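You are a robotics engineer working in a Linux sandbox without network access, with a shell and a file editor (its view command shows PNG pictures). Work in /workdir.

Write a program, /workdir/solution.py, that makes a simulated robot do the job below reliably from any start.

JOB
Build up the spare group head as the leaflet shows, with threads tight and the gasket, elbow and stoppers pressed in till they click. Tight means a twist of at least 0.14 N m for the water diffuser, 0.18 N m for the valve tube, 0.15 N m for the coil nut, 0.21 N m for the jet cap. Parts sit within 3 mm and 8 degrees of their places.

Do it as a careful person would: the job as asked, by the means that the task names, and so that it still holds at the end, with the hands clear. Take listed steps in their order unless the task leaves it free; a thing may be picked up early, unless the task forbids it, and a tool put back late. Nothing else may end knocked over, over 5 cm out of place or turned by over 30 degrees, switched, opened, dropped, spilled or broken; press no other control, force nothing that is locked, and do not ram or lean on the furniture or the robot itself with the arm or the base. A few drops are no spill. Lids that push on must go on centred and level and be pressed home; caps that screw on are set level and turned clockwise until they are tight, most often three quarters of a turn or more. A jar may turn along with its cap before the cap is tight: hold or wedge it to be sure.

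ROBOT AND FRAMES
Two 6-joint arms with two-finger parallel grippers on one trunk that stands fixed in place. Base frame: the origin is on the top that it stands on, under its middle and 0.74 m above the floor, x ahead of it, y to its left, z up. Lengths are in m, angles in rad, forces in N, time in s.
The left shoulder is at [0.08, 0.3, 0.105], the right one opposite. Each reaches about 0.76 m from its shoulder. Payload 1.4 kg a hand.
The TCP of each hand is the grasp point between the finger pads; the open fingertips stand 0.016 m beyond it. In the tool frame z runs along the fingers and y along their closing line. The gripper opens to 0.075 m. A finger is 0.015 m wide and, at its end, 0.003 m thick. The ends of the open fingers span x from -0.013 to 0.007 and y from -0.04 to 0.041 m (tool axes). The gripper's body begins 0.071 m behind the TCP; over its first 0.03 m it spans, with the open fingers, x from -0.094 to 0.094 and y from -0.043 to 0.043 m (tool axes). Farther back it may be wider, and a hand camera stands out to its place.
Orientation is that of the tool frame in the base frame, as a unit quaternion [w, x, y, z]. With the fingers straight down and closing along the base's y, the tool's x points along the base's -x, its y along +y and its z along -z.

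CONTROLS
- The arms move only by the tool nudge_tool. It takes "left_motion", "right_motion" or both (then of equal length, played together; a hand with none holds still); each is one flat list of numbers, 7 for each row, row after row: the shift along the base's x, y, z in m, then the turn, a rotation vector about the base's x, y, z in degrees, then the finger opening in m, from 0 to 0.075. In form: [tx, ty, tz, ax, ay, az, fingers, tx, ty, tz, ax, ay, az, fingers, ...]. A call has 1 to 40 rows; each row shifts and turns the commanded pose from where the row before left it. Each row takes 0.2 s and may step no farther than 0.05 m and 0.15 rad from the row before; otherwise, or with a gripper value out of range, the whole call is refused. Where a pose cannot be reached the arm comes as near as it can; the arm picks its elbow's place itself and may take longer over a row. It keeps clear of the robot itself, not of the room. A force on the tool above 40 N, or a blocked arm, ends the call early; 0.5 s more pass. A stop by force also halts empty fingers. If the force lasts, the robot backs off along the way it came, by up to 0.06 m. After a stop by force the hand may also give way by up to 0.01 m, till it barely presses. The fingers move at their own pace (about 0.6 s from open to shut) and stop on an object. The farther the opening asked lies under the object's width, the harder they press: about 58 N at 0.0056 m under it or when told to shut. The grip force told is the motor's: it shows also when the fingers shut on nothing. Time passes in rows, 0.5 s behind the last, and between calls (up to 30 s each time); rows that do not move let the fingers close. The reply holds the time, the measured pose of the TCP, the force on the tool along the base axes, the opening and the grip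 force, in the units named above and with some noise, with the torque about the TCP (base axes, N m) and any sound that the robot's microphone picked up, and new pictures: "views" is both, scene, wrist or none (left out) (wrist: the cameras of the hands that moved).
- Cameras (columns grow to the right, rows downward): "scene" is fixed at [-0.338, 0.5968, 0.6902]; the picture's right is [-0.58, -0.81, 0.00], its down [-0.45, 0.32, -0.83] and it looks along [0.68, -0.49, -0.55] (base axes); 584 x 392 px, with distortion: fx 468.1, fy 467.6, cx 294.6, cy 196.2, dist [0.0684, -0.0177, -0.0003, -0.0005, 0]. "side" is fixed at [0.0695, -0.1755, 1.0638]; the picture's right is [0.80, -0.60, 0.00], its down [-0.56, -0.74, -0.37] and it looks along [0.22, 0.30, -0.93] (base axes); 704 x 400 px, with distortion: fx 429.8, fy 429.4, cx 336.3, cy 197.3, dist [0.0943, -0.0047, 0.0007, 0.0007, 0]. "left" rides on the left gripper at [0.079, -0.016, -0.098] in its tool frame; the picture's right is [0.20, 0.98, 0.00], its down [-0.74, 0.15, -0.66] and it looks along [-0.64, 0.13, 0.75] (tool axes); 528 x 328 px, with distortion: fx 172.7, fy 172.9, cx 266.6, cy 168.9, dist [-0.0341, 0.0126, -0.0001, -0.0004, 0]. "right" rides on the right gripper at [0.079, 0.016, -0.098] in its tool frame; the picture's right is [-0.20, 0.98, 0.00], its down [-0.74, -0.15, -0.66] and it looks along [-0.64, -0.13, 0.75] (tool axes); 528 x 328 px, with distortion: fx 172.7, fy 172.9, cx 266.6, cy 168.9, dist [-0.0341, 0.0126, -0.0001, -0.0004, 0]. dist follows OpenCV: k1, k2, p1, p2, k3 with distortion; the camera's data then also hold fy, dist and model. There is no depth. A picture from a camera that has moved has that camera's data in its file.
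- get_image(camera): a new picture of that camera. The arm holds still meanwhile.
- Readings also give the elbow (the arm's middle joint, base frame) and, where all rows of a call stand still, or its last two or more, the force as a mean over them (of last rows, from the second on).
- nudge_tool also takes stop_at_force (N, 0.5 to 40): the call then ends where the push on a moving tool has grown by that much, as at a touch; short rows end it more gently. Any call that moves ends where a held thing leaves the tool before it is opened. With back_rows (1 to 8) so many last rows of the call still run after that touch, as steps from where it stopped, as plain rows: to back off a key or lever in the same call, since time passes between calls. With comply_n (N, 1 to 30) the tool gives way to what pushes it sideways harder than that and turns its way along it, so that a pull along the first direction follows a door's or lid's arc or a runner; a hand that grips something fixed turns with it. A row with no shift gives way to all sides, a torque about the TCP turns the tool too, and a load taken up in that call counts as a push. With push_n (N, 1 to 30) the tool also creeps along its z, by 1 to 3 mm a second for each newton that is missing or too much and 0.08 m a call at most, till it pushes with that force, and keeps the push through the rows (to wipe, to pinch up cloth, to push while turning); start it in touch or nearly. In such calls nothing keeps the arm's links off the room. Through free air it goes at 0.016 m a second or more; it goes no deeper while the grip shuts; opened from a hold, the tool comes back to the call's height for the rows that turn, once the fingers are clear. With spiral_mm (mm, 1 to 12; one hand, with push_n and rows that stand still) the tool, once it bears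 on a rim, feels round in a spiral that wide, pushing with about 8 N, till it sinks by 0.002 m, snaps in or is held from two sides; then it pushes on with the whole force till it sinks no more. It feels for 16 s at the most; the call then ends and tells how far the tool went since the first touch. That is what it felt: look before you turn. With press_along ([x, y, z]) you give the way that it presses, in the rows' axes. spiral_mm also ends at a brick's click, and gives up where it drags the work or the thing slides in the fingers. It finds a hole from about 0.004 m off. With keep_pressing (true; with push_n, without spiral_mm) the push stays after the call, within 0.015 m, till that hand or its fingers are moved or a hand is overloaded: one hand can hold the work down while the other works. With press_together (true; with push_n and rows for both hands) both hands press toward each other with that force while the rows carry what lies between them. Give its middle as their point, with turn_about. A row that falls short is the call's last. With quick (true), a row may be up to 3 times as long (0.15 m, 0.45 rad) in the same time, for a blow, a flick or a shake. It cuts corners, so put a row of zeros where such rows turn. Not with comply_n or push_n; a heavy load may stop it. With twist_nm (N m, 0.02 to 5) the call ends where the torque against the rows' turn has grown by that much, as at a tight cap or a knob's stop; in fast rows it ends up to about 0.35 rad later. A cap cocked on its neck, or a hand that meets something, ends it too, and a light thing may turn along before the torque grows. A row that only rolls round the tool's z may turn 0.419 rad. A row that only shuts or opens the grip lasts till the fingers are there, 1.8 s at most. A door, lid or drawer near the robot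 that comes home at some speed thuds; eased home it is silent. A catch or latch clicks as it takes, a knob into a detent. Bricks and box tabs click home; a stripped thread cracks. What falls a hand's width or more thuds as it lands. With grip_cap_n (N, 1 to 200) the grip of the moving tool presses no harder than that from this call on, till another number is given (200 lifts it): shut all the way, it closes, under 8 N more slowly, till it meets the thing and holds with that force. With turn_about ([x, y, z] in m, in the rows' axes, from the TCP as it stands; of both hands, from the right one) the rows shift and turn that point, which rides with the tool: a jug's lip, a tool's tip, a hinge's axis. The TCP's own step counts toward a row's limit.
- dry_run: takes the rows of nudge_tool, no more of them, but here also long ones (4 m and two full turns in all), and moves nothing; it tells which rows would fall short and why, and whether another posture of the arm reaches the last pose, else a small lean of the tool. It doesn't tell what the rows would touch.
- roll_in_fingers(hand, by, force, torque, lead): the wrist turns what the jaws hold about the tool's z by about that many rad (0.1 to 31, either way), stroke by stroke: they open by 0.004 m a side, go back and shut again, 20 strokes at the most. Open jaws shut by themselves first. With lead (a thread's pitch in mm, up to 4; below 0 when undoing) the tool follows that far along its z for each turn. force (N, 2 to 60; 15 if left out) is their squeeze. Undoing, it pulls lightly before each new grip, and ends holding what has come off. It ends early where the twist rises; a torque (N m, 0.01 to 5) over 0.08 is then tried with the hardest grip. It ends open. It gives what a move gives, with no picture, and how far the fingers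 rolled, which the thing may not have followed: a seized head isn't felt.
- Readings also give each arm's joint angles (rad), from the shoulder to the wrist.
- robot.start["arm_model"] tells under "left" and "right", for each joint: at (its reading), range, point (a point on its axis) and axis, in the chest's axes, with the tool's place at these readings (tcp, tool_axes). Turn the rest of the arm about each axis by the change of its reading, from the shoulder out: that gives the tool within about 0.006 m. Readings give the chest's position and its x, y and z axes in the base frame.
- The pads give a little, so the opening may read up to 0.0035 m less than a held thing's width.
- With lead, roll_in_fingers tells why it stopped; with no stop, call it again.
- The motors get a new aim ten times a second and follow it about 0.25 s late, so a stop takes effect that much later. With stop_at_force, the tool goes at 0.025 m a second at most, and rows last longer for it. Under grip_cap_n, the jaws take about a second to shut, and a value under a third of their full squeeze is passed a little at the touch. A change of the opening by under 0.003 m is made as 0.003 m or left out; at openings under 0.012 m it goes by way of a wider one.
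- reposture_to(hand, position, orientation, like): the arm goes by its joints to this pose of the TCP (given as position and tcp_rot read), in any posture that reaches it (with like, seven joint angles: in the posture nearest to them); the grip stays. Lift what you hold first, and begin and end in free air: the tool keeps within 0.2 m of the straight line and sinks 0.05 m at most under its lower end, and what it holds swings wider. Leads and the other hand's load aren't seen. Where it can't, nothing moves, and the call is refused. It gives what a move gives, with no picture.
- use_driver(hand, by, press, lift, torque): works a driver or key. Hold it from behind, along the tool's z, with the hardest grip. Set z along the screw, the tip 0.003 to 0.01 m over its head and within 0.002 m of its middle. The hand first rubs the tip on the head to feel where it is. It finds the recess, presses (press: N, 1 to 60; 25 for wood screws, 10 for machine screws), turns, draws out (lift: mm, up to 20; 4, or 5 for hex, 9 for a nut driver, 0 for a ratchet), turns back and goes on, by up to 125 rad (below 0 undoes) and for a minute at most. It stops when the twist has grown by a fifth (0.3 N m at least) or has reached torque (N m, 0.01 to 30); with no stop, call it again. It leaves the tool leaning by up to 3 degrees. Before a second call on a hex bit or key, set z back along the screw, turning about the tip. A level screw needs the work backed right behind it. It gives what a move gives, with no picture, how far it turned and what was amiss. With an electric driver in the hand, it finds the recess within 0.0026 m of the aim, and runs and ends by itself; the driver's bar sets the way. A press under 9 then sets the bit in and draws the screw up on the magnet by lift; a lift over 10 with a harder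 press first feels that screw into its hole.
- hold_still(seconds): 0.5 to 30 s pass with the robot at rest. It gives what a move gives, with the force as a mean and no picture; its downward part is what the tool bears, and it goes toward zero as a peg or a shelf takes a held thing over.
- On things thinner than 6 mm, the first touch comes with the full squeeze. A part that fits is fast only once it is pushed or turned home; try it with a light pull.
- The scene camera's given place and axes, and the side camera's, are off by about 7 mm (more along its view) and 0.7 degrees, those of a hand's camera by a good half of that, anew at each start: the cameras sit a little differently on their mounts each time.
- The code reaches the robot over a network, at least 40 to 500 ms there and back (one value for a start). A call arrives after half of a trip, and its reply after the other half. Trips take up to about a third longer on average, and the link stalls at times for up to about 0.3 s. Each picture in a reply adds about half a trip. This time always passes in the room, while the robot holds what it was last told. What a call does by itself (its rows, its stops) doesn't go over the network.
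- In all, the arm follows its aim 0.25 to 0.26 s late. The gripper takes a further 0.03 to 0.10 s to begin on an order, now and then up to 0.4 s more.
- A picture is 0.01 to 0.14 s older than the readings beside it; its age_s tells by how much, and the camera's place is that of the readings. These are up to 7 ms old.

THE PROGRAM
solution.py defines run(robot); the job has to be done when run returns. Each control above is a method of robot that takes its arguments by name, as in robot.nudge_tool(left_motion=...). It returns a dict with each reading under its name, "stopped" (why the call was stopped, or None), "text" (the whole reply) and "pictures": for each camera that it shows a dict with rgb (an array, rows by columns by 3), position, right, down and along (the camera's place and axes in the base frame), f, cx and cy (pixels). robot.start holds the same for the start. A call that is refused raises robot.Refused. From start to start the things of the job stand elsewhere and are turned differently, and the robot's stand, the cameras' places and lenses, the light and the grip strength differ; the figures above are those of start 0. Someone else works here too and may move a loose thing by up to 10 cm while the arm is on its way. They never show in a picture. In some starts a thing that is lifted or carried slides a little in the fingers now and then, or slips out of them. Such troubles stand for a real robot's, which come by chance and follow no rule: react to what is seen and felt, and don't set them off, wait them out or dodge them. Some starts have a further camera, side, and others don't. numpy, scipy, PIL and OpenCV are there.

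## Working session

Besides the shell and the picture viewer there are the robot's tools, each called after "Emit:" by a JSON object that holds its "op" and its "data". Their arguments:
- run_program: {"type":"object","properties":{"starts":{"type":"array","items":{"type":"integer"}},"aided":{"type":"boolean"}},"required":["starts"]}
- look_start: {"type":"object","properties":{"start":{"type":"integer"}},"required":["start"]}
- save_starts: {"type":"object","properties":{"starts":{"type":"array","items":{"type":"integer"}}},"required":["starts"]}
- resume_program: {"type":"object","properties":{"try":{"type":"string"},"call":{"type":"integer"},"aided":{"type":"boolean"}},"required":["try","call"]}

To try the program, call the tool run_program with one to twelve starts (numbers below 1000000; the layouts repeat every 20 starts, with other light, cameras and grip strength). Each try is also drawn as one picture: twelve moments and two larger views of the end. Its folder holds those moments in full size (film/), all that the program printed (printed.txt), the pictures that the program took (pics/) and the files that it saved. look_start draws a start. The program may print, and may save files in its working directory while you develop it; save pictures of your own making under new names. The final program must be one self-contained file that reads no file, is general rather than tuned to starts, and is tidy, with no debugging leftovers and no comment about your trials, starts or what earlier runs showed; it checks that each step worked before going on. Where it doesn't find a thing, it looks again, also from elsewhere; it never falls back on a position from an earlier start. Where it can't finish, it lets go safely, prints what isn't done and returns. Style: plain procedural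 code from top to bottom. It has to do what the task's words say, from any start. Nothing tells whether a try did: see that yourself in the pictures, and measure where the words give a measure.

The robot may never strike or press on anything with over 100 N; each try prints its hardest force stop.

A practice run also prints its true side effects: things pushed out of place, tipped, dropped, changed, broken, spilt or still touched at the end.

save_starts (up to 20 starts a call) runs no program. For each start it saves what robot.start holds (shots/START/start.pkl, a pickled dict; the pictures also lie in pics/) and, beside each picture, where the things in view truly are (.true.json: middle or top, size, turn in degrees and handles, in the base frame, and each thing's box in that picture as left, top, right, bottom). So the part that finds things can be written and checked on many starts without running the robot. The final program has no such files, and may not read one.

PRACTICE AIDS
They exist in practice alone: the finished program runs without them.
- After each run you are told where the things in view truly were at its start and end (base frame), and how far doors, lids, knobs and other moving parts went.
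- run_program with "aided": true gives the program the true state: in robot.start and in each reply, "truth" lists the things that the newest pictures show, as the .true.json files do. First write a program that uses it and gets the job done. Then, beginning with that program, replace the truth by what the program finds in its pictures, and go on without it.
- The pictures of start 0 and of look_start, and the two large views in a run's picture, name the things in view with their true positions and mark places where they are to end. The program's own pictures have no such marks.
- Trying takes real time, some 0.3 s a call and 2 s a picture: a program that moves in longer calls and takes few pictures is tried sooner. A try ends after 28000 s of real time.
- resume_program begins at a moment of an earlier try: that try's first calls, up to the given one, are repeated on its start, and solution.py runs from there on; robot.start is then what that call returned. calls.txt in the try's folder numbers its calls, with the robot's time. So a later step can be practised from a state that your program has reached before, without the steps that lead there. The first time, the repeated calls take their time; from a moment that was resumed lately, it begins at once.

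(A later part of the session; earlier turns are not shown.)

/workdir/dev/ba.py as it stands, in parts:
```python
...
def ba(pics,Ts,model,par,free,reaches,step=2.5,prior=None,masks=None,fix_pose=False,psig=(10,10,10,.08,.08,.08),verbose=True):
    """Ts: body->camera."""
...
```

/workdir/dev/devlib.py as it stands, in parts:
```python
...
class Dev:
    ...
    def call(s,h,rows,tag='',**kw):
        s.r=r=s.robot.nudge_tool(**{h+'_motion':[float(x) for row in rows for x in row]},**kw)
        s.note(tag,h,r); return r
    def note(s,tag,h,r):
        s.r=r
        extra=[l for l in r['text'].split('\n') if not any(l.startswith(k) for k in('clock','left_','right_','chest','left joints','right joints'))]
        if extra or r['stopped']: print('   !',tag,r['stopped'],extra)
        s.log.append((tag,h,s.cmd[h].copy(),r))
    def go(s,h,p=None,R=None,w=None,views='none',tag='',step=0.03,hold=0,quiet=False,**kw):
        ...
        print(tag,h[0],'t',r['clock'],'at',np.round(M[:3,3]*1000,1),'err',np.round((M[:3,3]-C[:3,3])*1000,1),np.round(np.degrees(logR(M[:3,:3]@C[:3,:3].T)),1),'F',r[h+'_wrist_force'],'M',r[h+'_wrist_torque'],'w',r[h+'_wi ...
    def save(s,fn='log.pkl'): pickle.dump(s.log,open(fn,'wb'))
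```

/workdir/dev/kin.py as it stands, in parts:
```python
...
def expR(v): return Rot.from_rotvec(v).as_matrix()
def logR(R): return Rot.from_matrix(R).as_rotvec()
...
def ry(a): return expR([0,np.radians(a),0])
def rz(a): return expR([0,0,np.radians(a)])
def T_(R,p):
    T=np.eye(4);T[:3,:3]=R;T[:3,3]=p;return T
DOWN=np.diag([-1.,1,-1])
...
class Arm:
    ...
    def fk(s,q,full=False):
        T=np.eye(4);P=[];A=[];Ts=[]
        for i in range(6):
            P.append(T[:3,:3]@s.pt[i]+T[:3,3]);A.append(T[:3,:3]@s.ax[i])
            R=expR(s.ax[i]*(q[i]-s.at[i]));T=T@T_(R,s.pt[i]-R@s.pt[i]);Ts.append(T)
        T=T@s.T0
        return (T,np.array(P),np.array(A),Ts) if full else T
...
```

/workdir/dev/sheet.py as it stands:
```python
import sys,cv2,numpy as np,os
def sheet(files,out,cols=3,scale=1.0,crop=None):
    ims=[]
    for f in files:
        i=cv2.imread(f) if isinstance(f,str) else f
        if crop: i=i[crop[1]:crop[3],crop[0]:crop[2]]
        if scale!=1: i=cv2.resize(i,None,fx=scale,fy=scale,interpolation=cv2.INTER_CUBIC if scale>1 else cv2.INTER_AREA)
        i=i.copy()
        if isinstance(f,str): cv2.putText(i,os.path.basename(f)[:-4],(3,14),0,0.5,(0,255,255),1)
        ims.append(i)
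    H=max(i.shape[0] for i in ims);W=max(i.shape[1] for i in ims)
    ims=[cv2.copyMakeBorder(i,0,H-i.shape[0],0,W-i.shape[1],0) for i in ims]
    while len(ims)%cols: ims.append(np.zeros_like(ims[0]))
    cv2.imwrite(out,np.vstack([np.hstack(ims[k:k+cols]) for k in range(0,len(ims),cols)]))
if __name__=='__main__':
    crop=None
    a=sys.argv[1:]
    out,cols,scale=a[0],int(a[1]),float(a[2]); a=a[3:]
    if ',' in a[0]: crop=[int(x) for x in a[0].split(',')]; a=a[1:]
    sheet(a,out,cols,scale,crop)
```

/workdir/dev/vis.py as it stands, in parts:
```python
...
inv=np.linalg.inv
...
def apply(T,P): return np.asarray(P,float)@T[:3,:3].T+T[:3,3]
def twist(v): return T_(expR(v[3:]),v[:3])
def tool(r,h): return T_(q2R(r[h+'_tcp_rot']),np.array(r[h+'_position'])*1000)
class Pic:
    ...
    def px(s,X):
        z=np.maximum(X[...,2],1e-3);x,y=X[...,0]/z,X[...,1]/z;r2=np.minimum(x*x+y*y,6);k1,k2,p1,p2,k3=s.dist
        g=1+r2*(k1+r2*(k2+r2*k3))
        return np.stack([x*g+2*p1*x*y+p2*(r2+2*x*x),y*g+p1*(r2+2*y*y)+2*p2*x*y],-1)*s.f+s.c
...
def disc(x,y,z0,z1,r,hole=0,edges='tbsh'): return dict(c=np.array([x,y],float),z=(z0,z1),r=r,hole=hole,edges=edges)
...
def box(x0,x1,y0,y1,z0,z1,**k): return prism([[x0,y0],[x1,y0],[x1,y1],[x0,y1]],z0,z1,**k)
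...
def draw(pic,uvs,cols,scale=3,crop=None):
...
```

View /tmp/a.png

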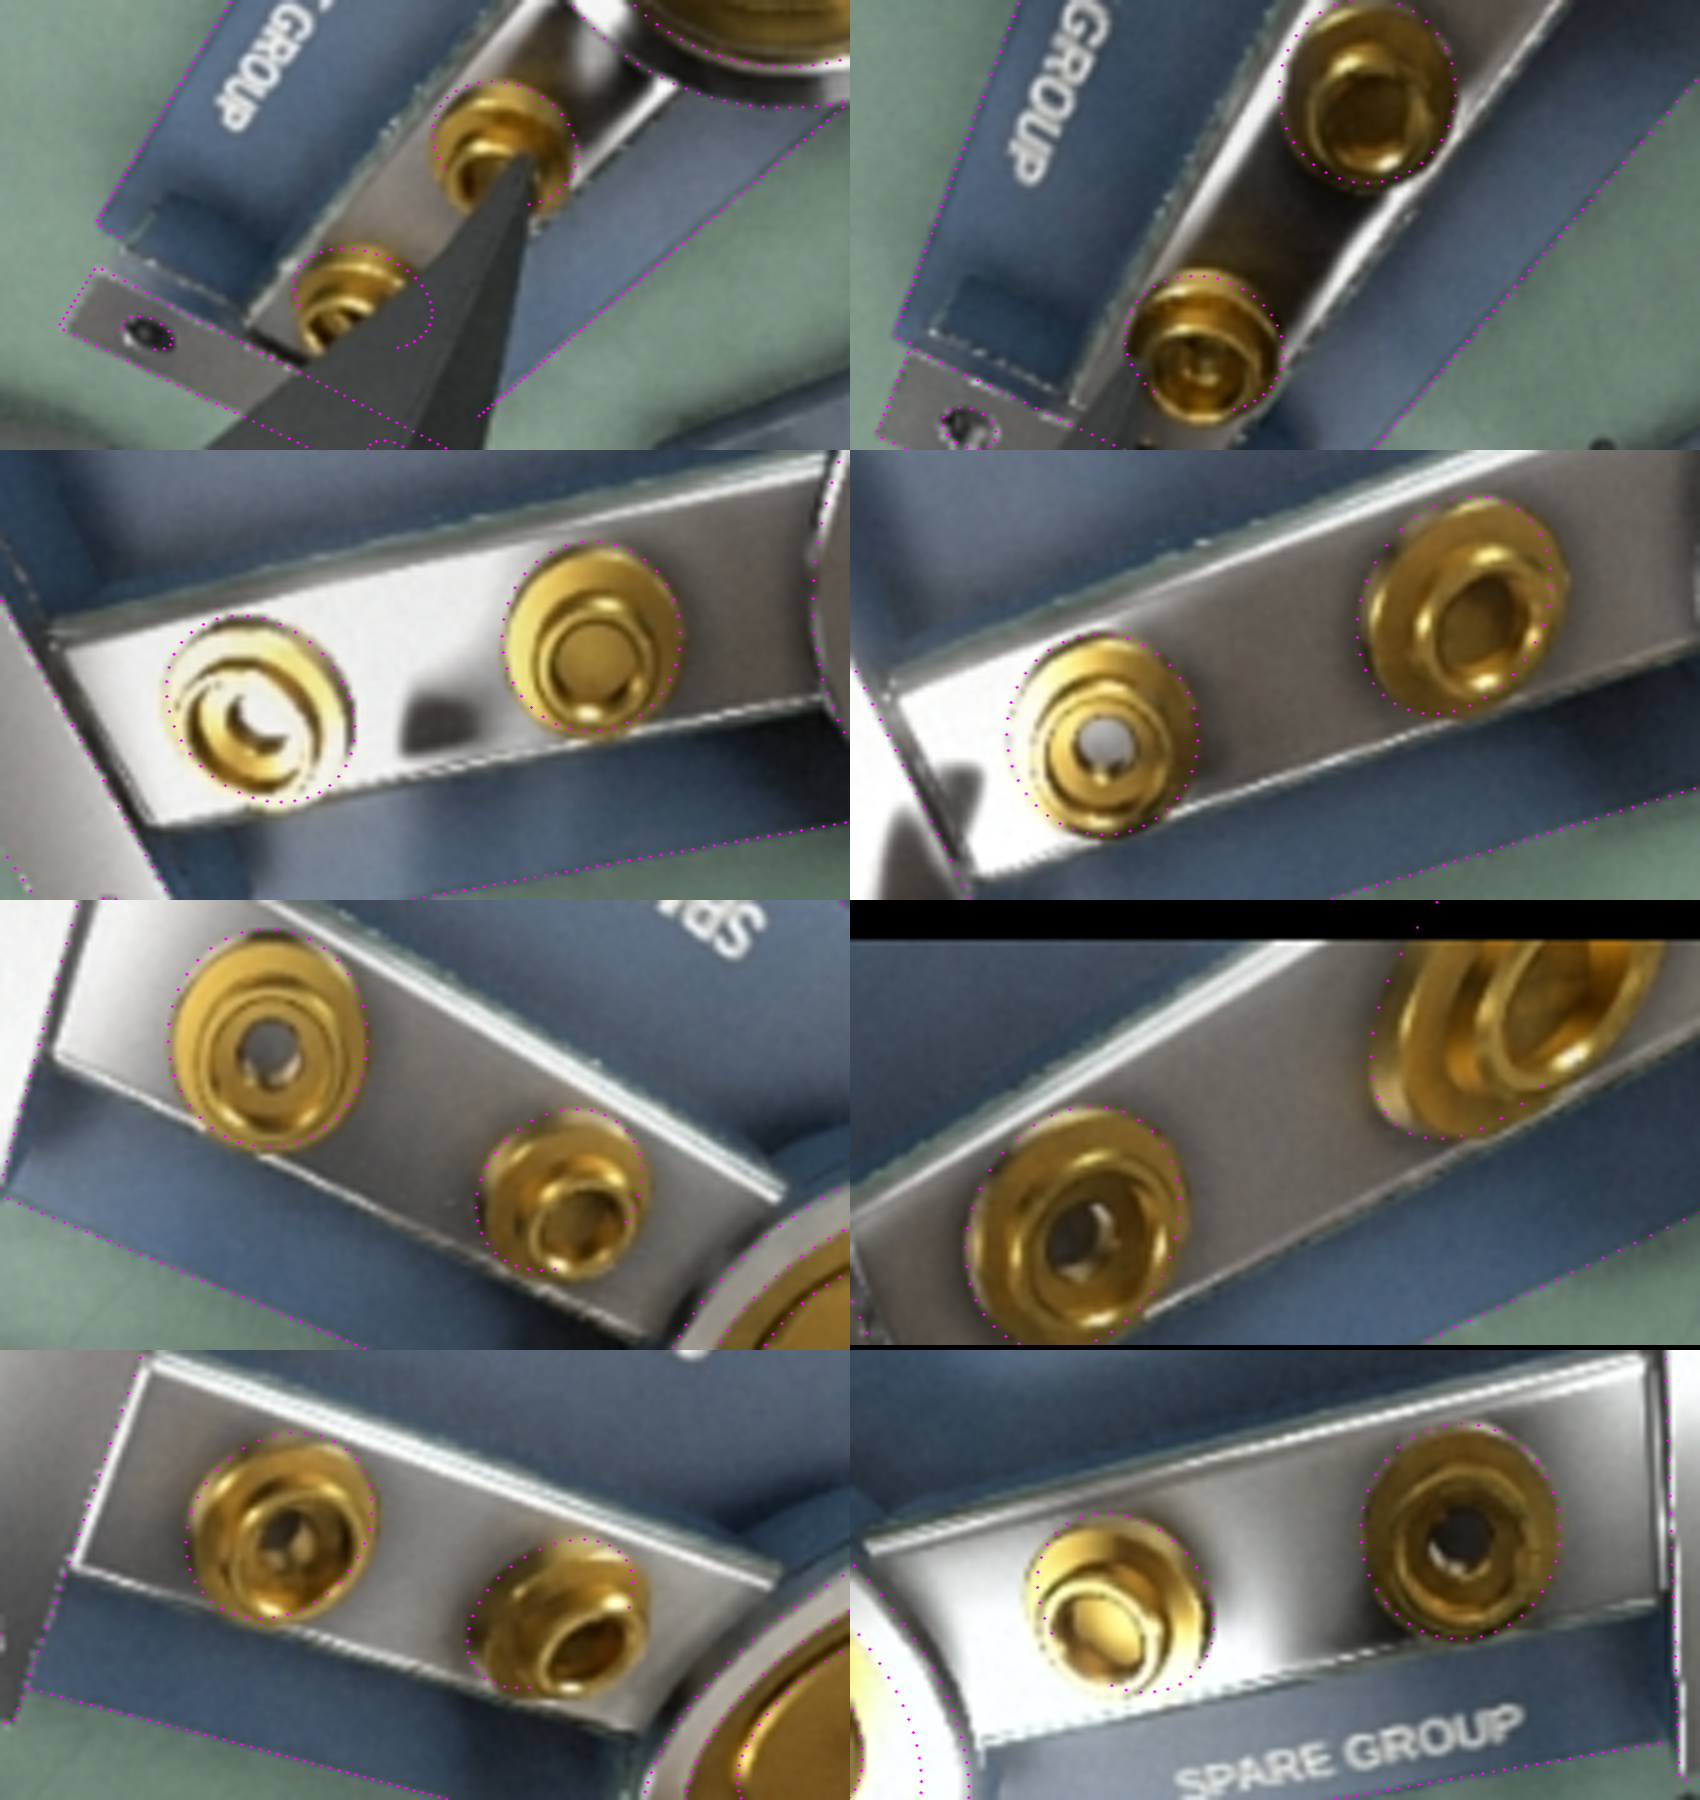

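```bash
cd /workdir; cat > solution.py <<'EOF'
import sys; sys.path.insert(0,'/workdir/dev')
from devlib import *
def run(robot):
    d=Dev(robot)
    def view(h,cam,az,pitch,tag,**k):
        R=rz(az)@ry(-pitch)@DOWN
        p=np.array(cam)-R@[0.079,0,-0.098]
        return d.go(h,p,R,views='wrist',hold=1,tag=tag,quiet=True,**k)
    h='left'
    d.go(h,[0.3,0.3,0.14],DOWN,quiet=True)
    for p,az in(([0.28,0.3,0.11],0),([0.3,0.36,0.1],0),([0.3,0.43,0.06],0),([0.33,0.43,0.06],0),([0.3,0.47,0.06],90),([0.33,0.41,0.11],90),([0.3,0.36,0.11],90),([0.3,0.27,0.11],-70),([0.26,0.27,0.06],-70)):
        d.go(h,p,rz(az)@DOWN,views='wrist',hold=1,tag='ltop',quiet=True)
    d.go(h,[0.27,0.3,0.13],DOWN,quiet=True)
    view(h,[0.19,0.3,0.13],0,45,'lside')
    view(h,[0.21,0.3,0.11],0,45,'lside')
    view(h,[0.19,0.37,0.11],15,45,'lside')
    view(h,[0.18,0.39,0.07],25,45,'lside')
    view(h,[0.20,0.45,0.07],35,45,'lside')
    view(h,[0.19,0.3,0.15],0,45,'lside')
    view(h,[0.2,0.17,0.13],-45,45,'hside')
    view(h,[0.2,0.13,0.085],-50,45,'hside')
    view(h,[0.28,0.16,0.085],-45,45,'hside')
    view(h,[0.16,0.11,0.085],-60,45,'hside')
    d.go(h,[0.25,0.2,0.14],DOWN,quiet=True)
    h='right'
    d.go(h,[0.3,-0.3,0.14],DOWN,quiet=True)
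    for p,az in(([0.29,-0.3,0.06],0),([0.29,-0.22,0.06],0),([0.28,-0.14,0.06],0),([0.33,-0.15,0.06],0),([0.33,-0.24,0.06],0),([0.33,-0.2,0.06],90),([0.33,-0.1,0.07],90),([0.27,-0.12,0.06],90),([0.3,-0.25,0.06],-80)):
        d.go(h,p,rz(az)@DOWN,views='wrist',hold=1,tag='rtop',quiet=True)
    d.go(h,[0.28,-0.3,0.1],DOWN,quiet=True)
    view(h,[0.22,-0.3,0.09],0,45,'rside')
    view(h,[0.23,-0.31,0.06],0,45,'rside')
    view(h,[0.21,-0.24,0.06],20,45,'rside')
    view(h,[0.23,-0.2,0.06],25,45,'rside')
    view(h,[0.2,-0.17,0.06],40,45,'rside')
    view(h,[0.28,-0.18,0.06],40,45,'rside')
    view(h,[0.29,-0.26,0.06],35,45,'rside')
    view(h,[0.21,-0.16,0.13],70,50,'rside')
    for az,w in((0,0.075),(0,0.02),(-45,0.075),(-90,0.075),(-90,0.02),(-135,0.075)):
        d.go('left',[0.25,0.08,0.095],rz(az)@DOWN,w=w,quiet=True,hold=3)
        r=robot.get_image(camera='right');d.note('grip','right',r)
    d.save()
EOF
```

```text
(no output)
```

Emit:
{"op": "run_program", "data": {"starts": [0]}}

```text
start 0: the program crashed; ended at 80 s after 43 calls; force stops 0; side effects: none; picture: runs/005_start0/film.png
truly, at the start (base frame, m): spare group head middle [0.276, 0.053, 0.028], turned -164.0 degrees; shower cup middle [0.253, 0.437, 0.016], turned -90.0 degrees; valve seal middle [0.243, 0.36, 0.02], turned -90.0 degrees; valve plunger middle [0.298, 0.504, 0.014], turned 43.0 degrees; solenoid coil middle [0.354, 0.325, 0.024], turned -90.0 degrees; coil washer middle [0.246, -0.117, 0.019], turned -90.0 degrees; flow jet middle [0.286, -0.18, 0.017], turned 25.0 degrees; jet strainer middle [0.315, -0.344, 0.011], turned 28.0 degrees; copper ring middle [0.356, -0.18, 0.019], turned -90.0 degrees; water diffuser middle [0.246, 0.303, 0.012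], turned -90.0 degrees; blue gasket middle [0.343, 0.433, 0.01], turned -90.0 degrees; valve tube middle [0.301, 0.3, 0.041], turned -90.0 degrees; coil nut middle [0.301, -0.117, 0.011], turned -90.0 degrees; drain elbow middle [0.358, -0.117, 0.017], turned -90.0 degrees; jet cap middle [0.365, -0.236, 0.019], turned 144.0 degrees; red stopper middle [0.272, -0.241, 0.016], turned -131.0 degrees
truly, at the end (base frame, m): spare group head middle [0.276, 0.053, 0.028], turned -164.0 degrees; shower cup middle [0.253, 0.437, 0.016], turned -90.0 degrees; valve seal middle [0.243, 0.36, 0.02], turned -90.0 degrees; valve plunger middle [0.298, 0.504, 0.014], turned 43.0 degrees; solenoid coil middle [0.354, 0.325, 0.024], turned -90.0 degrees; coil washer middle [0.246, -0.117, 0.019], turned -90.0 degrees; flow jet middle [0.286, -0.18, 0.017], turned 25.0 degrees; copper ring middle [0.356, -0.18, 0.019], turned -90.0 degrees; water diffuser middle [0.246, 0.303, 0.012], turned -90.0 degrees; blue gasket middle [0.343, 0.433, 0.01], turned -90.0 degrees; valve tube middle [0.301, 0.3, 0.041], turned -92.0 degrees; coil nut middle [0.301, -0.117, 0.011], turned -90.0 degrees; drain elbow middle [0.358, -0.117, 0.017], turned -90.0 degrees; jet cap middle [0.365, -0.236, 0.019], turned 144.0 degrees; red stopper middle [0.272, -0.241, 0.016], turned -131.0 degrees; red stopper middle [0.25, -0.343, 0.01], turned -20.0 degrees
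   ! grip None ['taken']
Traceback (most recent call last):
  File "solution.py", line 39, in run
    d.go('left',[0.25,0.08,0.095],rz(az)@DOWN,w=w,quiet=True,hold=3)
    ~~~~^^^^^^^^^^^^^^^^^^^^^^^^^^^^^^^^^^^^^^^^^^^^^^^^^^^^^^^^^^^^
  File "/workdir/dev/devlib.py", line 21, in go
    q,m=s.arm[h].ik(T_(R,p),joints(s.r,h))
                            ~~~~~~^^^^^^^
  File "/workdir/dev/kin.py", line 38, in joints
    def joints(r,h): return np.array(r[h+'_joint angles'])[J]
                                     ~^^^^^^^^^^^^^^^^^^^
KeyError: 'left_joint angles'
```

```bash
cd /workdir; python3 - <<'EOF'
s=open('dev/devlib.py').read()
s=s.replace("""        s.r=r
        extra""","""        s.r=r={**s.r,'pictures':{},**r}
        extra""").replace("s.log.append((tag,h,s.cmd[h].copy(),r))","pickle.dump((tag,h,s.cmd[h].copy(),r),open('log.pkl','ab'))").replace("s.r=r=s.robot.nudge_tool","r=s.robot.nudge_tool").replace("    def save(s,fn='log.pkl'): pickle.dump(s.log,open(fn,'wb'))","    def save(s): pass")
open('dev/devlib.py','w').write(s)
EOF
cat >> dev/vis.py <<'EOF'
def load(fn):
    out=[];f=open(fn,'rb')
    while True:
        try: out.append(pickle.load(f))
        except EOFError: return out
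EOF
sed -i "s/;d.note('grip','right',r)/;d.note('grip','right',r);print(r['text'],list(r))/" solution.py
```

```text
(no output)
```

Emit:
{"op": "run_program", "data": {"starts": [0]}}

```text
start 0: the program ran to its end; ended at 88 s after 53 calls; force stops 0; side effects: none; picture: runs/006_start0/film.png
truly, at the start (base frame, m): spare group head middle [0.276, 0.053, 0.028], turned -164.0 degrees; shower cup middle [0.253, 0.437, 0.016], turned -90.0 degrees; valve seal middle [0.243, 0.36, 0.02], turned -90.0 degrees; valve plunger middle [0.298, 0.504, 0.014], turned 43.0 degrees; solenoid coil middle [0.354, 0.325, 0.024], turned -90.0 degrees; coil washer middle [0.246, -0.117, 0.019], turned -90.0 degrees; flow jet middle [0.286, -0.18, 0.017], turned 25.0 degrees; jet strainer middle [0.315, -0.344, 0.011], turned 28.0 degrees; copper ring middle [0.356, -0.18, 0.019], turned -90.0 degrees; water diffuser middle [0.246, 0.303, 0.012], turned -90.0 degrees; blue gasket middle [0.343, 0.433, 0.01], turned -90.0 degrees; valve tube middle [0.301, 0.3, 0.041], turned -90.0 degrees; coil nut middle [0.301, -0.117, 0.011], turned -90.0 degrees; drain elbow middle [0.358, -0.117, 0.017], turned -90.0 degrees; jet cap middle [0.365, -0.236, 0.019], turned 144.0 degrees; red stopper middle [0.272, -0.241, 0.016], turned -131.0 degrees
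truly, at the end (base frame, m): spare group head middle [0.276, 0.053, 0.028], turned -164.0 degrees; shower cup middle [0.253, 0.437, 0.016], turned -90.0 degrees; valve seal middle [0.243, 0.36, 0.02], turned -90.0 degrees; valve plunger middle [0.298, 0.504, 0.014], turned 43.0 degrees; solenoid coil middle [0.354, 0.325, 0.024], turned -90.0 degrees; coil washer middle [0.246, -0.117, 0.019], turned -90.0 degrees; flow jet middle [0.286, -0.18, 0.017], turned 25.0 degrees; copper ring middle [0.356, -0.18, 0.019], turned -90.0 degrees; water diffuser middle [0.246, 0.303, 0.012], turned -90.0 degrees; blue gasket middle [0.343, 0.433, 0.01], turned -90.0 degrees; valve tube middle [0.301, 0.3, 0.041], turned -92.0 degrees; coil nut middle [0.301, -0.117, 0.011], turned -90.0 degrees; drain elbow middle [0.358, -0.117, 0.017], turned -90.0 degrees; jet cap middle [0.365, -0.236, 0.019], turned 144.0 degrees; red stopper middle [0.272, -0.241, 0.016], turned -131.0 degrees; red stopper middle [0.25, -0.343, 0.01], turned -20.0 degrees
   ! grip None ['taken']
taken ['stopped', 'text', 'taken', 'pictures']
   ! grip None ['taken']
taken ['stopped', 'text', 'taken', 'pictures']
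   ! grip None ['taken']
taken ['stopped', 'text', 'taken', 'pictures']
   !  None ['left hand out of reach, approached as far as the arm can: row 3 (row 3: the arm would meet the other arm; short by 0.001 m and 0.122 rad)']
   ! grip None ['taken']
taken ['stopped', 'text', 'taken', 'pictures']
   ! grip None ['taken']
taken ['stopped', 'text', 'taken', 'pictures']
   !  None ['left hand out of reach, approached as far as the arm can: row 1 (row 1: the arm would meet the other arm; short by 0.001 m and 0.122 rad)']
   ! grip None ['taken']
taken ['stopped', 'text', 'taken', 'pictures']
```

```bash
cd /workdir/dev; python3 - <<'EOF'
from vis import *
from sheet import sheet
L=load('../runs/006_start0/log.pkl')
def ims(tags): return [cv2.rotate(r['pictures'][h]['rgb'][...,::-1].copy(),cv2.ROTATE_180) for t,h,c,r in L if t in tags and r['pictures']]
print([(t,len(r['pictures'])) for t,h,c,r in L if t.endswith('side')])
a=ims(['lside']);b=ims(['rside']);c=ims(['hside'])
sheet([a[1],a[3],c[1],c[2],b[2],b[5]],'/tmp/a.png',2,2.4,(64,150,464,328))
g=ims(['grip'])
sheet([g[0],g[1],g[2],g[3]],'/tmp/b.png',2,2.2,(100,100,428,328))
EOF
```

```text
[('lside', 1), ('lside', 1), ('lside', 1), ('lside', 1), ('lside', 1), ('lside', 1), ('hside', 1), ('hside', 1), ('hside', 1), ('hside', 1), ('rside', 1), ('rside', 1), ('rside', 1), ('rside', 1), ('rside', 1), ('rside', 1), ('rside', 1), ('rside', 1)]
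```

View /tmp/a.png

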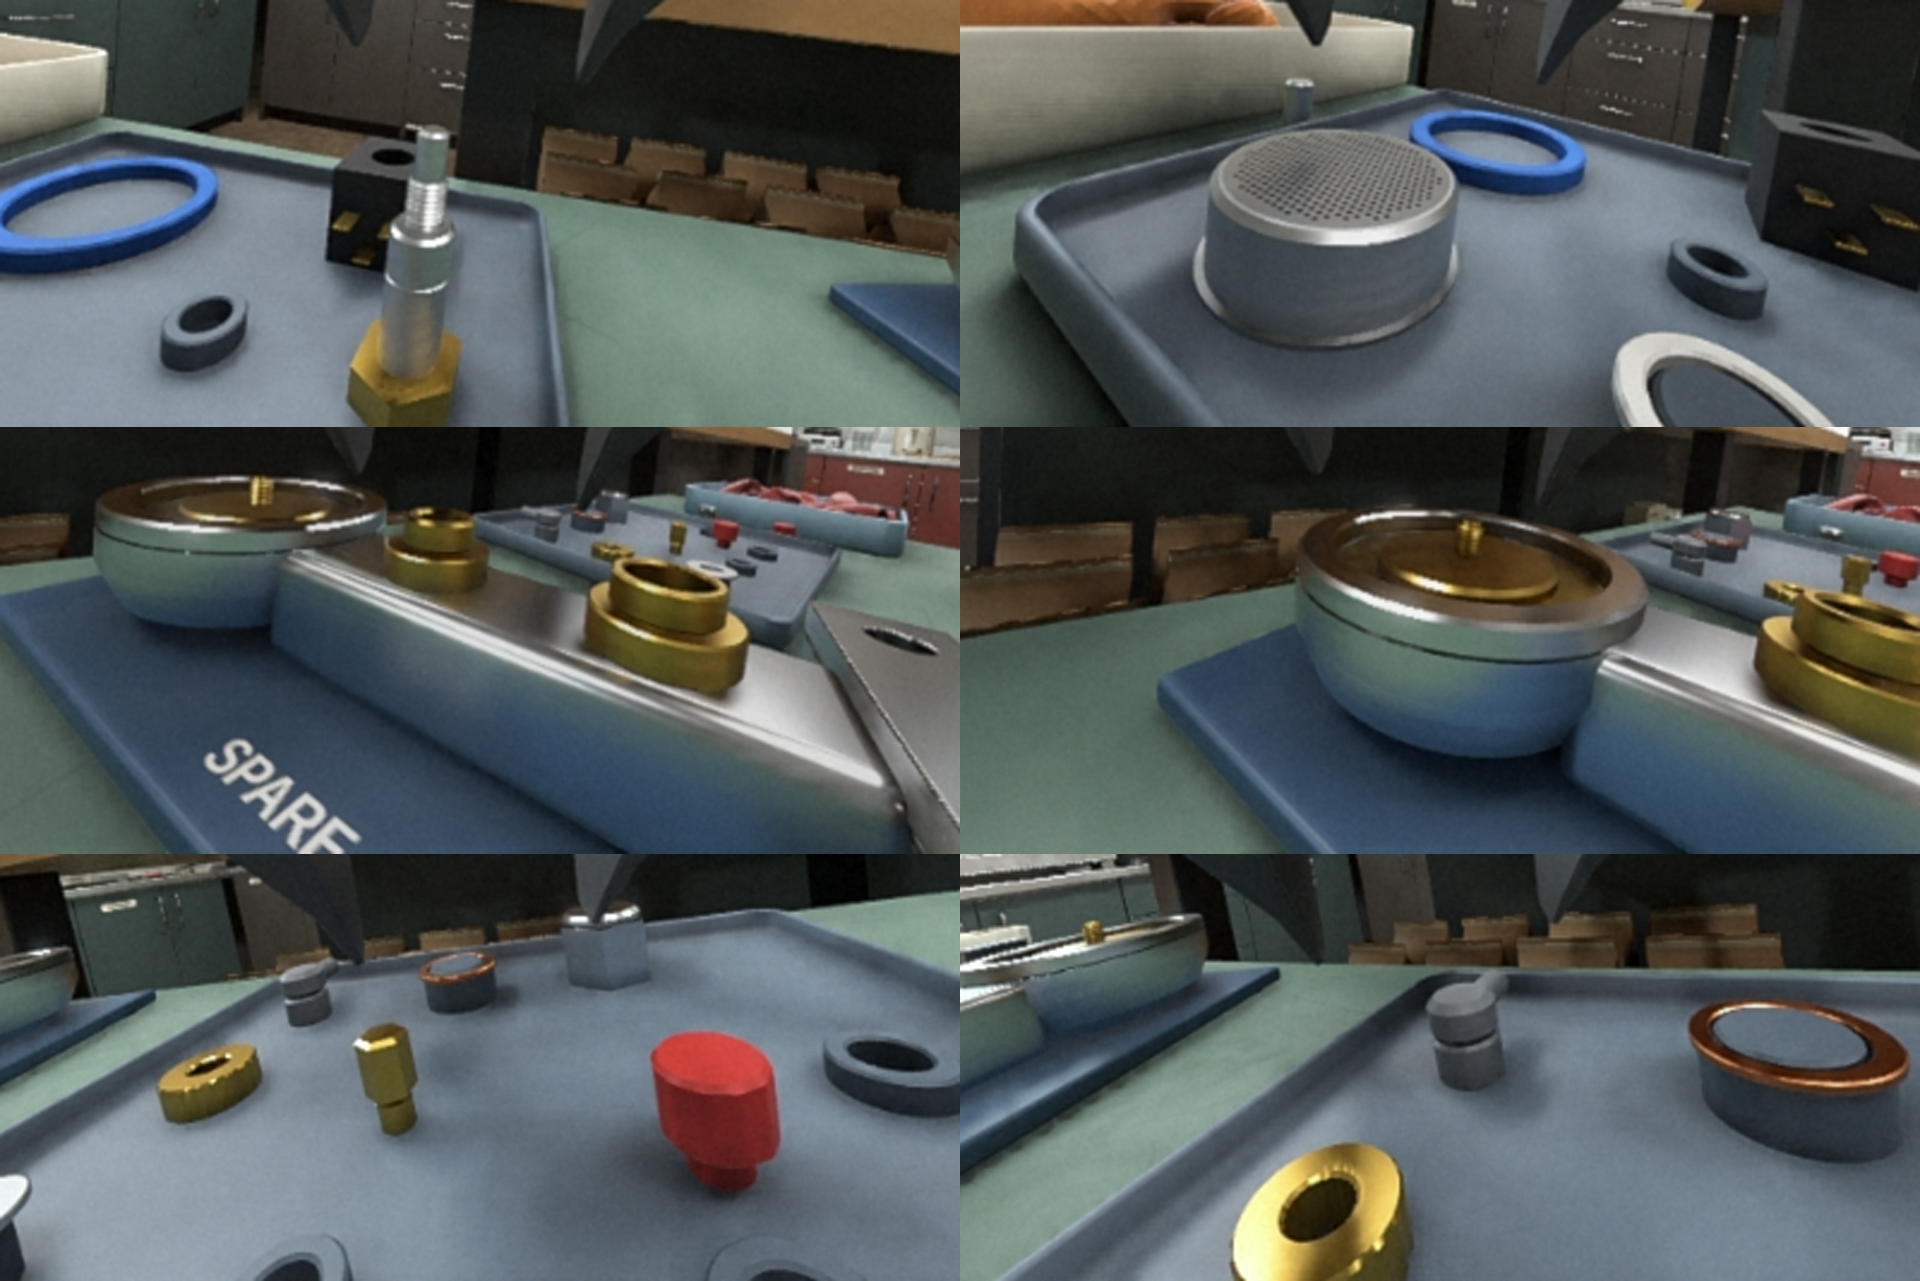

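View /tmp/b.png

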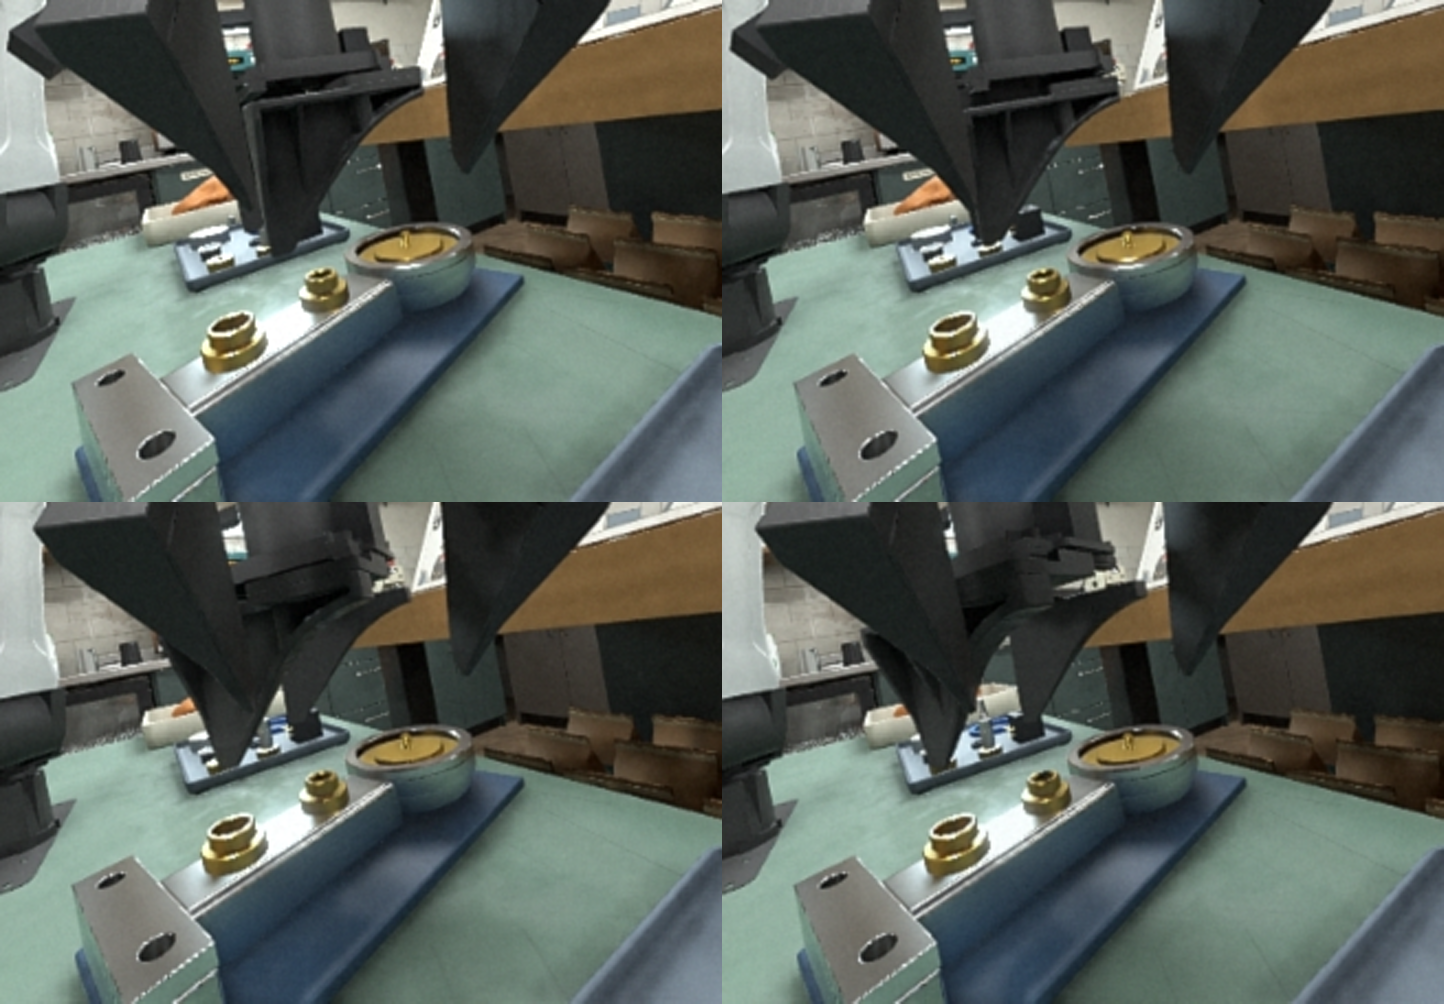

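```bash
cd /workdir/dev; python3 - <<'EOF'
from vis import *
from kin import tri
from sheet import sheet
L=load('../runs/006_start0/log.pkl')
G=[r for t,h,c,r in L if t=='grip']
ims=[]
for r in G[:4]:
    p=Pic(r,'right');T=inv(p.T)@tool(r,'left');w=r['left_width']*500
    print(np.degrees(logR(tool(r,'left')[:3,:3]@DOWN.T)),w)
    A=[np.array([[x,s*w,-71] for x in range(-90,91,10)]) for s in(1,-1)]
    B=np.array([[0,y,-71] for y in range(-90,91,10)]);C=np.array([[0,s*w,z] for z in range(-64,17,10) for s in(1,-1)])
    im=draw(p,[p.px(apply(T,X)) for X in A+[B,C]],[(0,0,255),(0,255,0),(255,255,0),(0,255,255)],3.2,(200,95,400,235))
    ims.append(cv2.rotate(im,cv2.ROTATE_180))
sheet(ims,'/tmp/a.png',2)
EOF
```

```text
[-0.23  0.11  0.  ] 37.5
[-0.11  0.    0.11] 10.1
[ -0.12   0.   -44.92] 37.5
[ -0.12  -0.12 -58.41] 37.5
```

View /tmp/a.png

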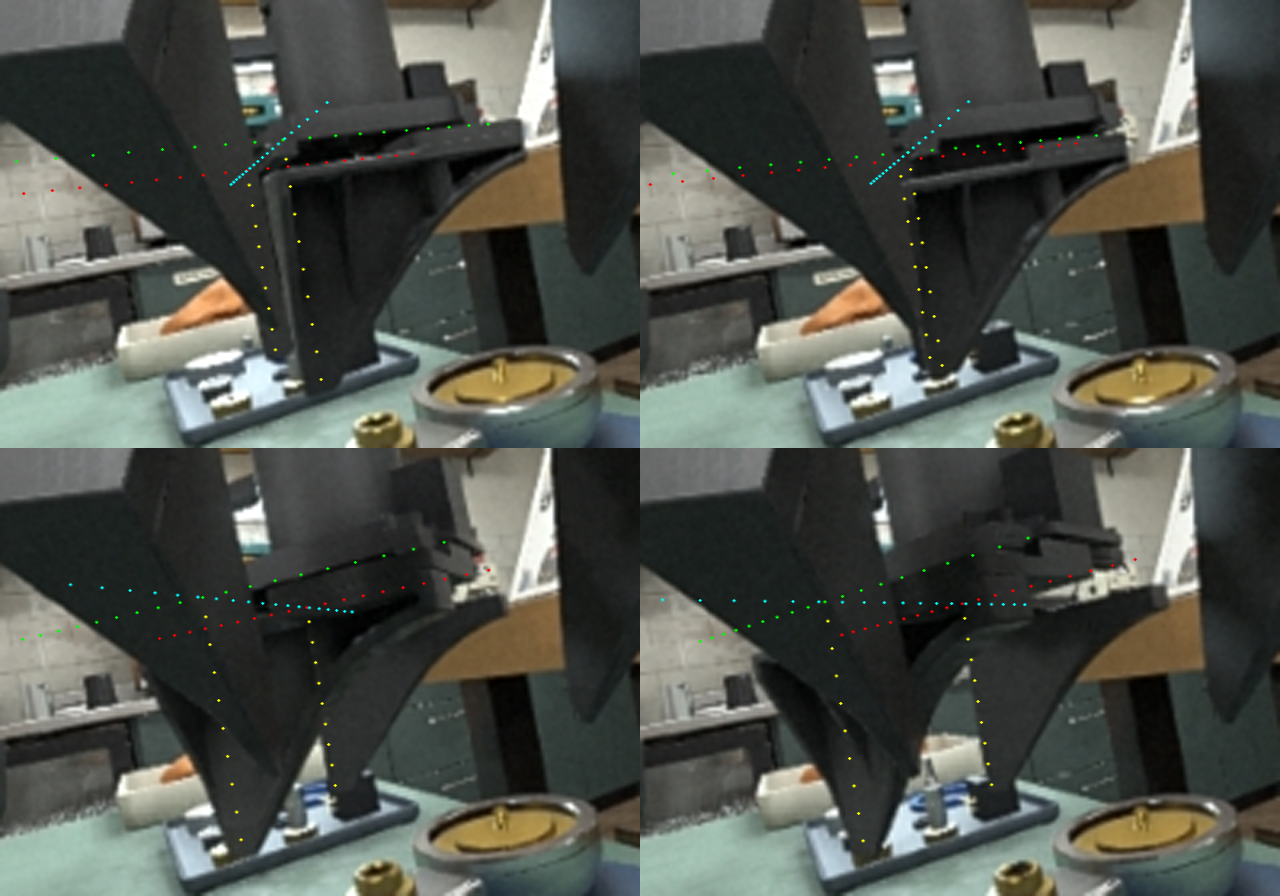

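```bash
cd /workdir/dev; cat > cal.py <<'EOF'
from ba import *
from kin import Arm
from scipy.optimize import least_squares
st=pickle.load(open('../shots/0/start.pkl','rb'))
arms={h:Arm(st,h) for h in('left','right')}
def pred(p,x):
    if not hasattr(p,'PA'): T,P,A,_=arms[p.h].fk(p.q,True);p.PA=(P*1000,A)
    P,A=p.PA;E=np.eye(4)
    for i in range(6): R=expR(A[i]*x[i]);E=E@T_(R,P[i]-R@P[i])
    return E@p.T@twist(x[6:12])
def fitkin(pics,Ts,H,verbose=False):
    X={};R_={}
    for h in arms:
        idx=[i for i,p in enumerate(pics) if p.h==h]
        def res(x,raw=False):
            r=[]
            for i in idx:
                E=Ts[i]@inv(H)@pred(pics[i],x);c=np.array([0,0,130.]);r.append(np.r_[apply(E,c)-c,np.degrees(logR(E[:3,:3]))*2])
            return np.array(r) if raw else np.r_[np.ravel(r),x[:6]/0.03*.6,x[6:9]/4*.6,x[9:]/0.008*.6]
        x=least_squares(res,np.zeros(12),loss='cauchy',f_scale=1,x_scale=[.01]*6+[1]*3+[.01]*3).x
        X[h]=x;r=res(x,True);r[:,3:]/=2;R_[h]=r
        print(h,np.degrees(x[:6]),x[6:9],np.degrees(x[9:]),'res',np.median(np.abs(r),0))
        if verbose: print(r)
    return X
EOF
cat > t5.py <<'EOF'
from cal import *
L=pickle.load(open('../runs/003_start0/log.pkl','rb'));L2=load('../runs/006_start0/log.pkl')
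H=T_(rz(-164),[276,53,0])
pics=[Pic(r,h) for tag,h,c,r in L if tag=='head']
par,Ts=pickle.load(open('/tmp/ba2.pkl','rb'))
X=fitkin(pics,Ts,H)
pics+=[Pic(r,h) for tag,h,c,r in L2 if tag=='hside']+[Pic(r,h) for tag,h,c,r in L2 if tag=='grip'][:1]+[Pic(r,h) for tag,h,c,r in L if tag=='fing'][:1]
def full(p): 
    return [box(-125,125,-58,58,0,p['pz'],edges='tbs'),disc(p['bx'],0,p['fz'],p['bz'],p['br'],p['bh'],'ths'),disc(p['bx'],0,10,p['fz'],p['br']-2,edges=''),box(-30,p['k0'],-20,20,10,p['az'],edges=''),box(p['k0'],p['k1'],-p['ky'],p['ky'],10,p['kz'],edges='t'),
      disc(p['hx'],p['hy'],p['kz']-.01,p['kz'],p['hr'],edges='t'),disc(p['hx'],-p['hy'],p['kz']-.01,p['kz'],p['hr'],edges='t'),
      disc(p['bx'],0,p['fz'],p['dz'],p['dr'],edges='t'),
      disc(p['vx'],0,p['az'],p['vz'],p['vr'],edges='tbs'),disc(p['jx'],0,p['az'],p['jz'],p['jr'],edges='tbs'),
      disc(p['vx'],0,p['vz'],p['vz2'],p['vr2'],p['vh'],edges='tsh'),disc(p['jx'],0,p['jz'],p['jz2'],p['jr2'],p['jh'],edges='tsh'),disc(p['bx'],0,p['dz'],p['sz'],p['sr'],edges='ts')]
par.update(fz=40,az=38,vz=46,jz=46,vz2=54,jz2=53,vr2=9.5,jr2=11.5,vh=6.5,jh=9,sz=56,sr=4)
free=[k for k in par if k not in('fz',)]
for it in range(3):
    Ts=[inv(pred(p,X[p.h]))@H for p in pics]
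    if it==0: par,Ts,out=ba(pics,Ts,full,par,[],[8,8,6,6,5,5,4,4],psig=(4,4,4,.02,.02,.02))
    par,Ts,out=ba(pics,Ts,full,par,free,[4,3,3,2,2,2,1.5,1.5],psig=(2,2,2,.015,.015,.015))
    print({k:round(float(v),2) for k,v in par.items()})
    X=fitkin(pics,Ts,H)
pickle.dump((par,X),open('/tmp/ba3.pkl','wb'))
ims=[]
for i,c in((-6,35),(-5,35),(-4,-45),(-3,50),(-2,35),(-2,-45)):
    p=pics[i];u=p.px(apply(Ts[i],[c,0,45]));ims.append(cv2.rotate(draw(p,out[i][:1],[(255,0,255)],4.5,(u[0]-100,u[1]-45,u[0]+100,u[1]+45)),cv2.ROTATE_180))
sheet(ims,'/tmp/a.png',2)
EOF
time python3 t5.py
```

```text
left [ 1.02  0.87  0.06 -0.78  0.59 -1.38] [ -0.82  -0.9  -11.39] [-0.53  0.03  0.18] res [0.44 0.43 0.49 0.14 0.2  0.12]
right [-0.21 -1.21  0.34  0.37 -0.02  1.92] [2.81 2.89 4.88] [ 0.94 -0.06  0.01] res [0.45 0.53 0.5  0.21 0.17 0.27]
median res 0.4832894494757056 18244
median res 0.3375598043203354 17717
{'pz': 9.2, 'bx': -72.73, 'bz': 47.06, 'br': 45.72, 'bh': 37.07, 'k0': 96.71, 'k1': 122.99, 'ky': 48.66, 'kz': 43.21, 'hx': 109.88, 'hy': 32.59, 'hr': 5.53, 'fz': 40.0, 'az': 38.94, 'dz': 44.08, 'dr': 25.24, 'vx': 7.2, 'jx': 64.08, 'vz': 46.84, 'jz': 46.53, 'vr': 14.04, 'jr': 15.15, 'vz2': 54.18, 'jz2': 53.23, 'vr2': 9.07, 'jr2': 10.93, 'vh': 6.62, 'jh': 9.2, 'sz': 54.06, 'sr': 3.71}
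left [ 0.83  0.64  0.39 -1.12  0.46 -1.65] [ -1.17  -1.16 -10.68] [-0.38  0.1   0.31] res [0.7  0.48 0.53 0.33 0.16 0.19]
right [-0.42 -0.66  0.99 -0.43 -0.33  1.64] [1.81 5.26 0.12] [0.57 0.19 0.24] res [0.68 0.57 0.56 0.18 0.14 0.17]
median res 0.32495391368865967 17780
{'pz': 8.85, 'bx': -73.04, 'bz': 46.75, 'br': 45.84, 'bh': 37.32, 'k0': 96.62, 'k1': 122.83, 'ky': 48.58, 'kz': 43.35, 'hx': 109.78, 'hy': 32.5, 'hr': 5.54, 'fz': 40.0, 'az': 39.33, 'dz': 43.51, 'dr': 25.21, 'vx': 7.22, 'jx': 64.04, 'vz': 47.41, 'jz': 46.96, 'vr': 13.95, 'jr': 14.98, 'vz2': 54.44, 'jz2': 53.46, 'vr2': 8.67, 'jr2': 10.44, 'vh': 6.62, 'jh': 9.27, 'sz': 53.42, 'sr': 3.54}
left [ 0.86  0.61  0.35 -1.09  0.56 -1.6 ] [ -1.07  -1.29 -10.36] [-0.32  0.07  0.26] res [0.62 0.48 0.67 0.21 0.16 0.14]
right [-0.4  -0.61  1.41 -0.9  -0.28  1.67] [ 1.89  6.52 -1.59] [0.55 0.2  0.24] res [0.4  0.48 0.53 0.24 0.19 0.12]
median res 0.3294982239603996 17654
{'pz': 6.74, 'bx': -73.32, 'bz': 44.74, 'br': 45.81, 'bh': 37.3, 'k0': 96.15, 'k1': 122.38, 'ky': 48.56, 'kz': 41.39, 'hx': 109.34, 'hy': 32.55, 'hr': 5.55, 'fz': 40.0, 'az': 37.53, 'dz': 41.56, 'dr': 25.12, 'vx': 7.04, 'jx': 63.69, 'vz': 45.73, 'jz': 45.65, 'vr': 13.84, 'jr': 14.89, 'vz2': 53.2, 'jz2': 51.52, 'vr2': 8.35, 'jr2': 10.2, 'vh': 6.57, 'jh': 9.23, 'sz': 51.59, 'sr': 3.34}
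left [ 0.83  0.65  0.54 -1.34  0.61 -1.6 ] [-1.14 -1.92 -9.59] [-0.27  0.08  0.27] res [0.49 0.37 0.71 0.24 0.18 0.15]
right [-0.47 -0.41  1.58 -1.19 -0.31  1.6 ] [ 1.91  6.4  -1.8 ] [0.54 0.21 0.25] res [0.39 0.52 0.52 0.22 0.19 0.12]
real	0m36.598s
user	1m9.666s
sys	0m0.268s
```

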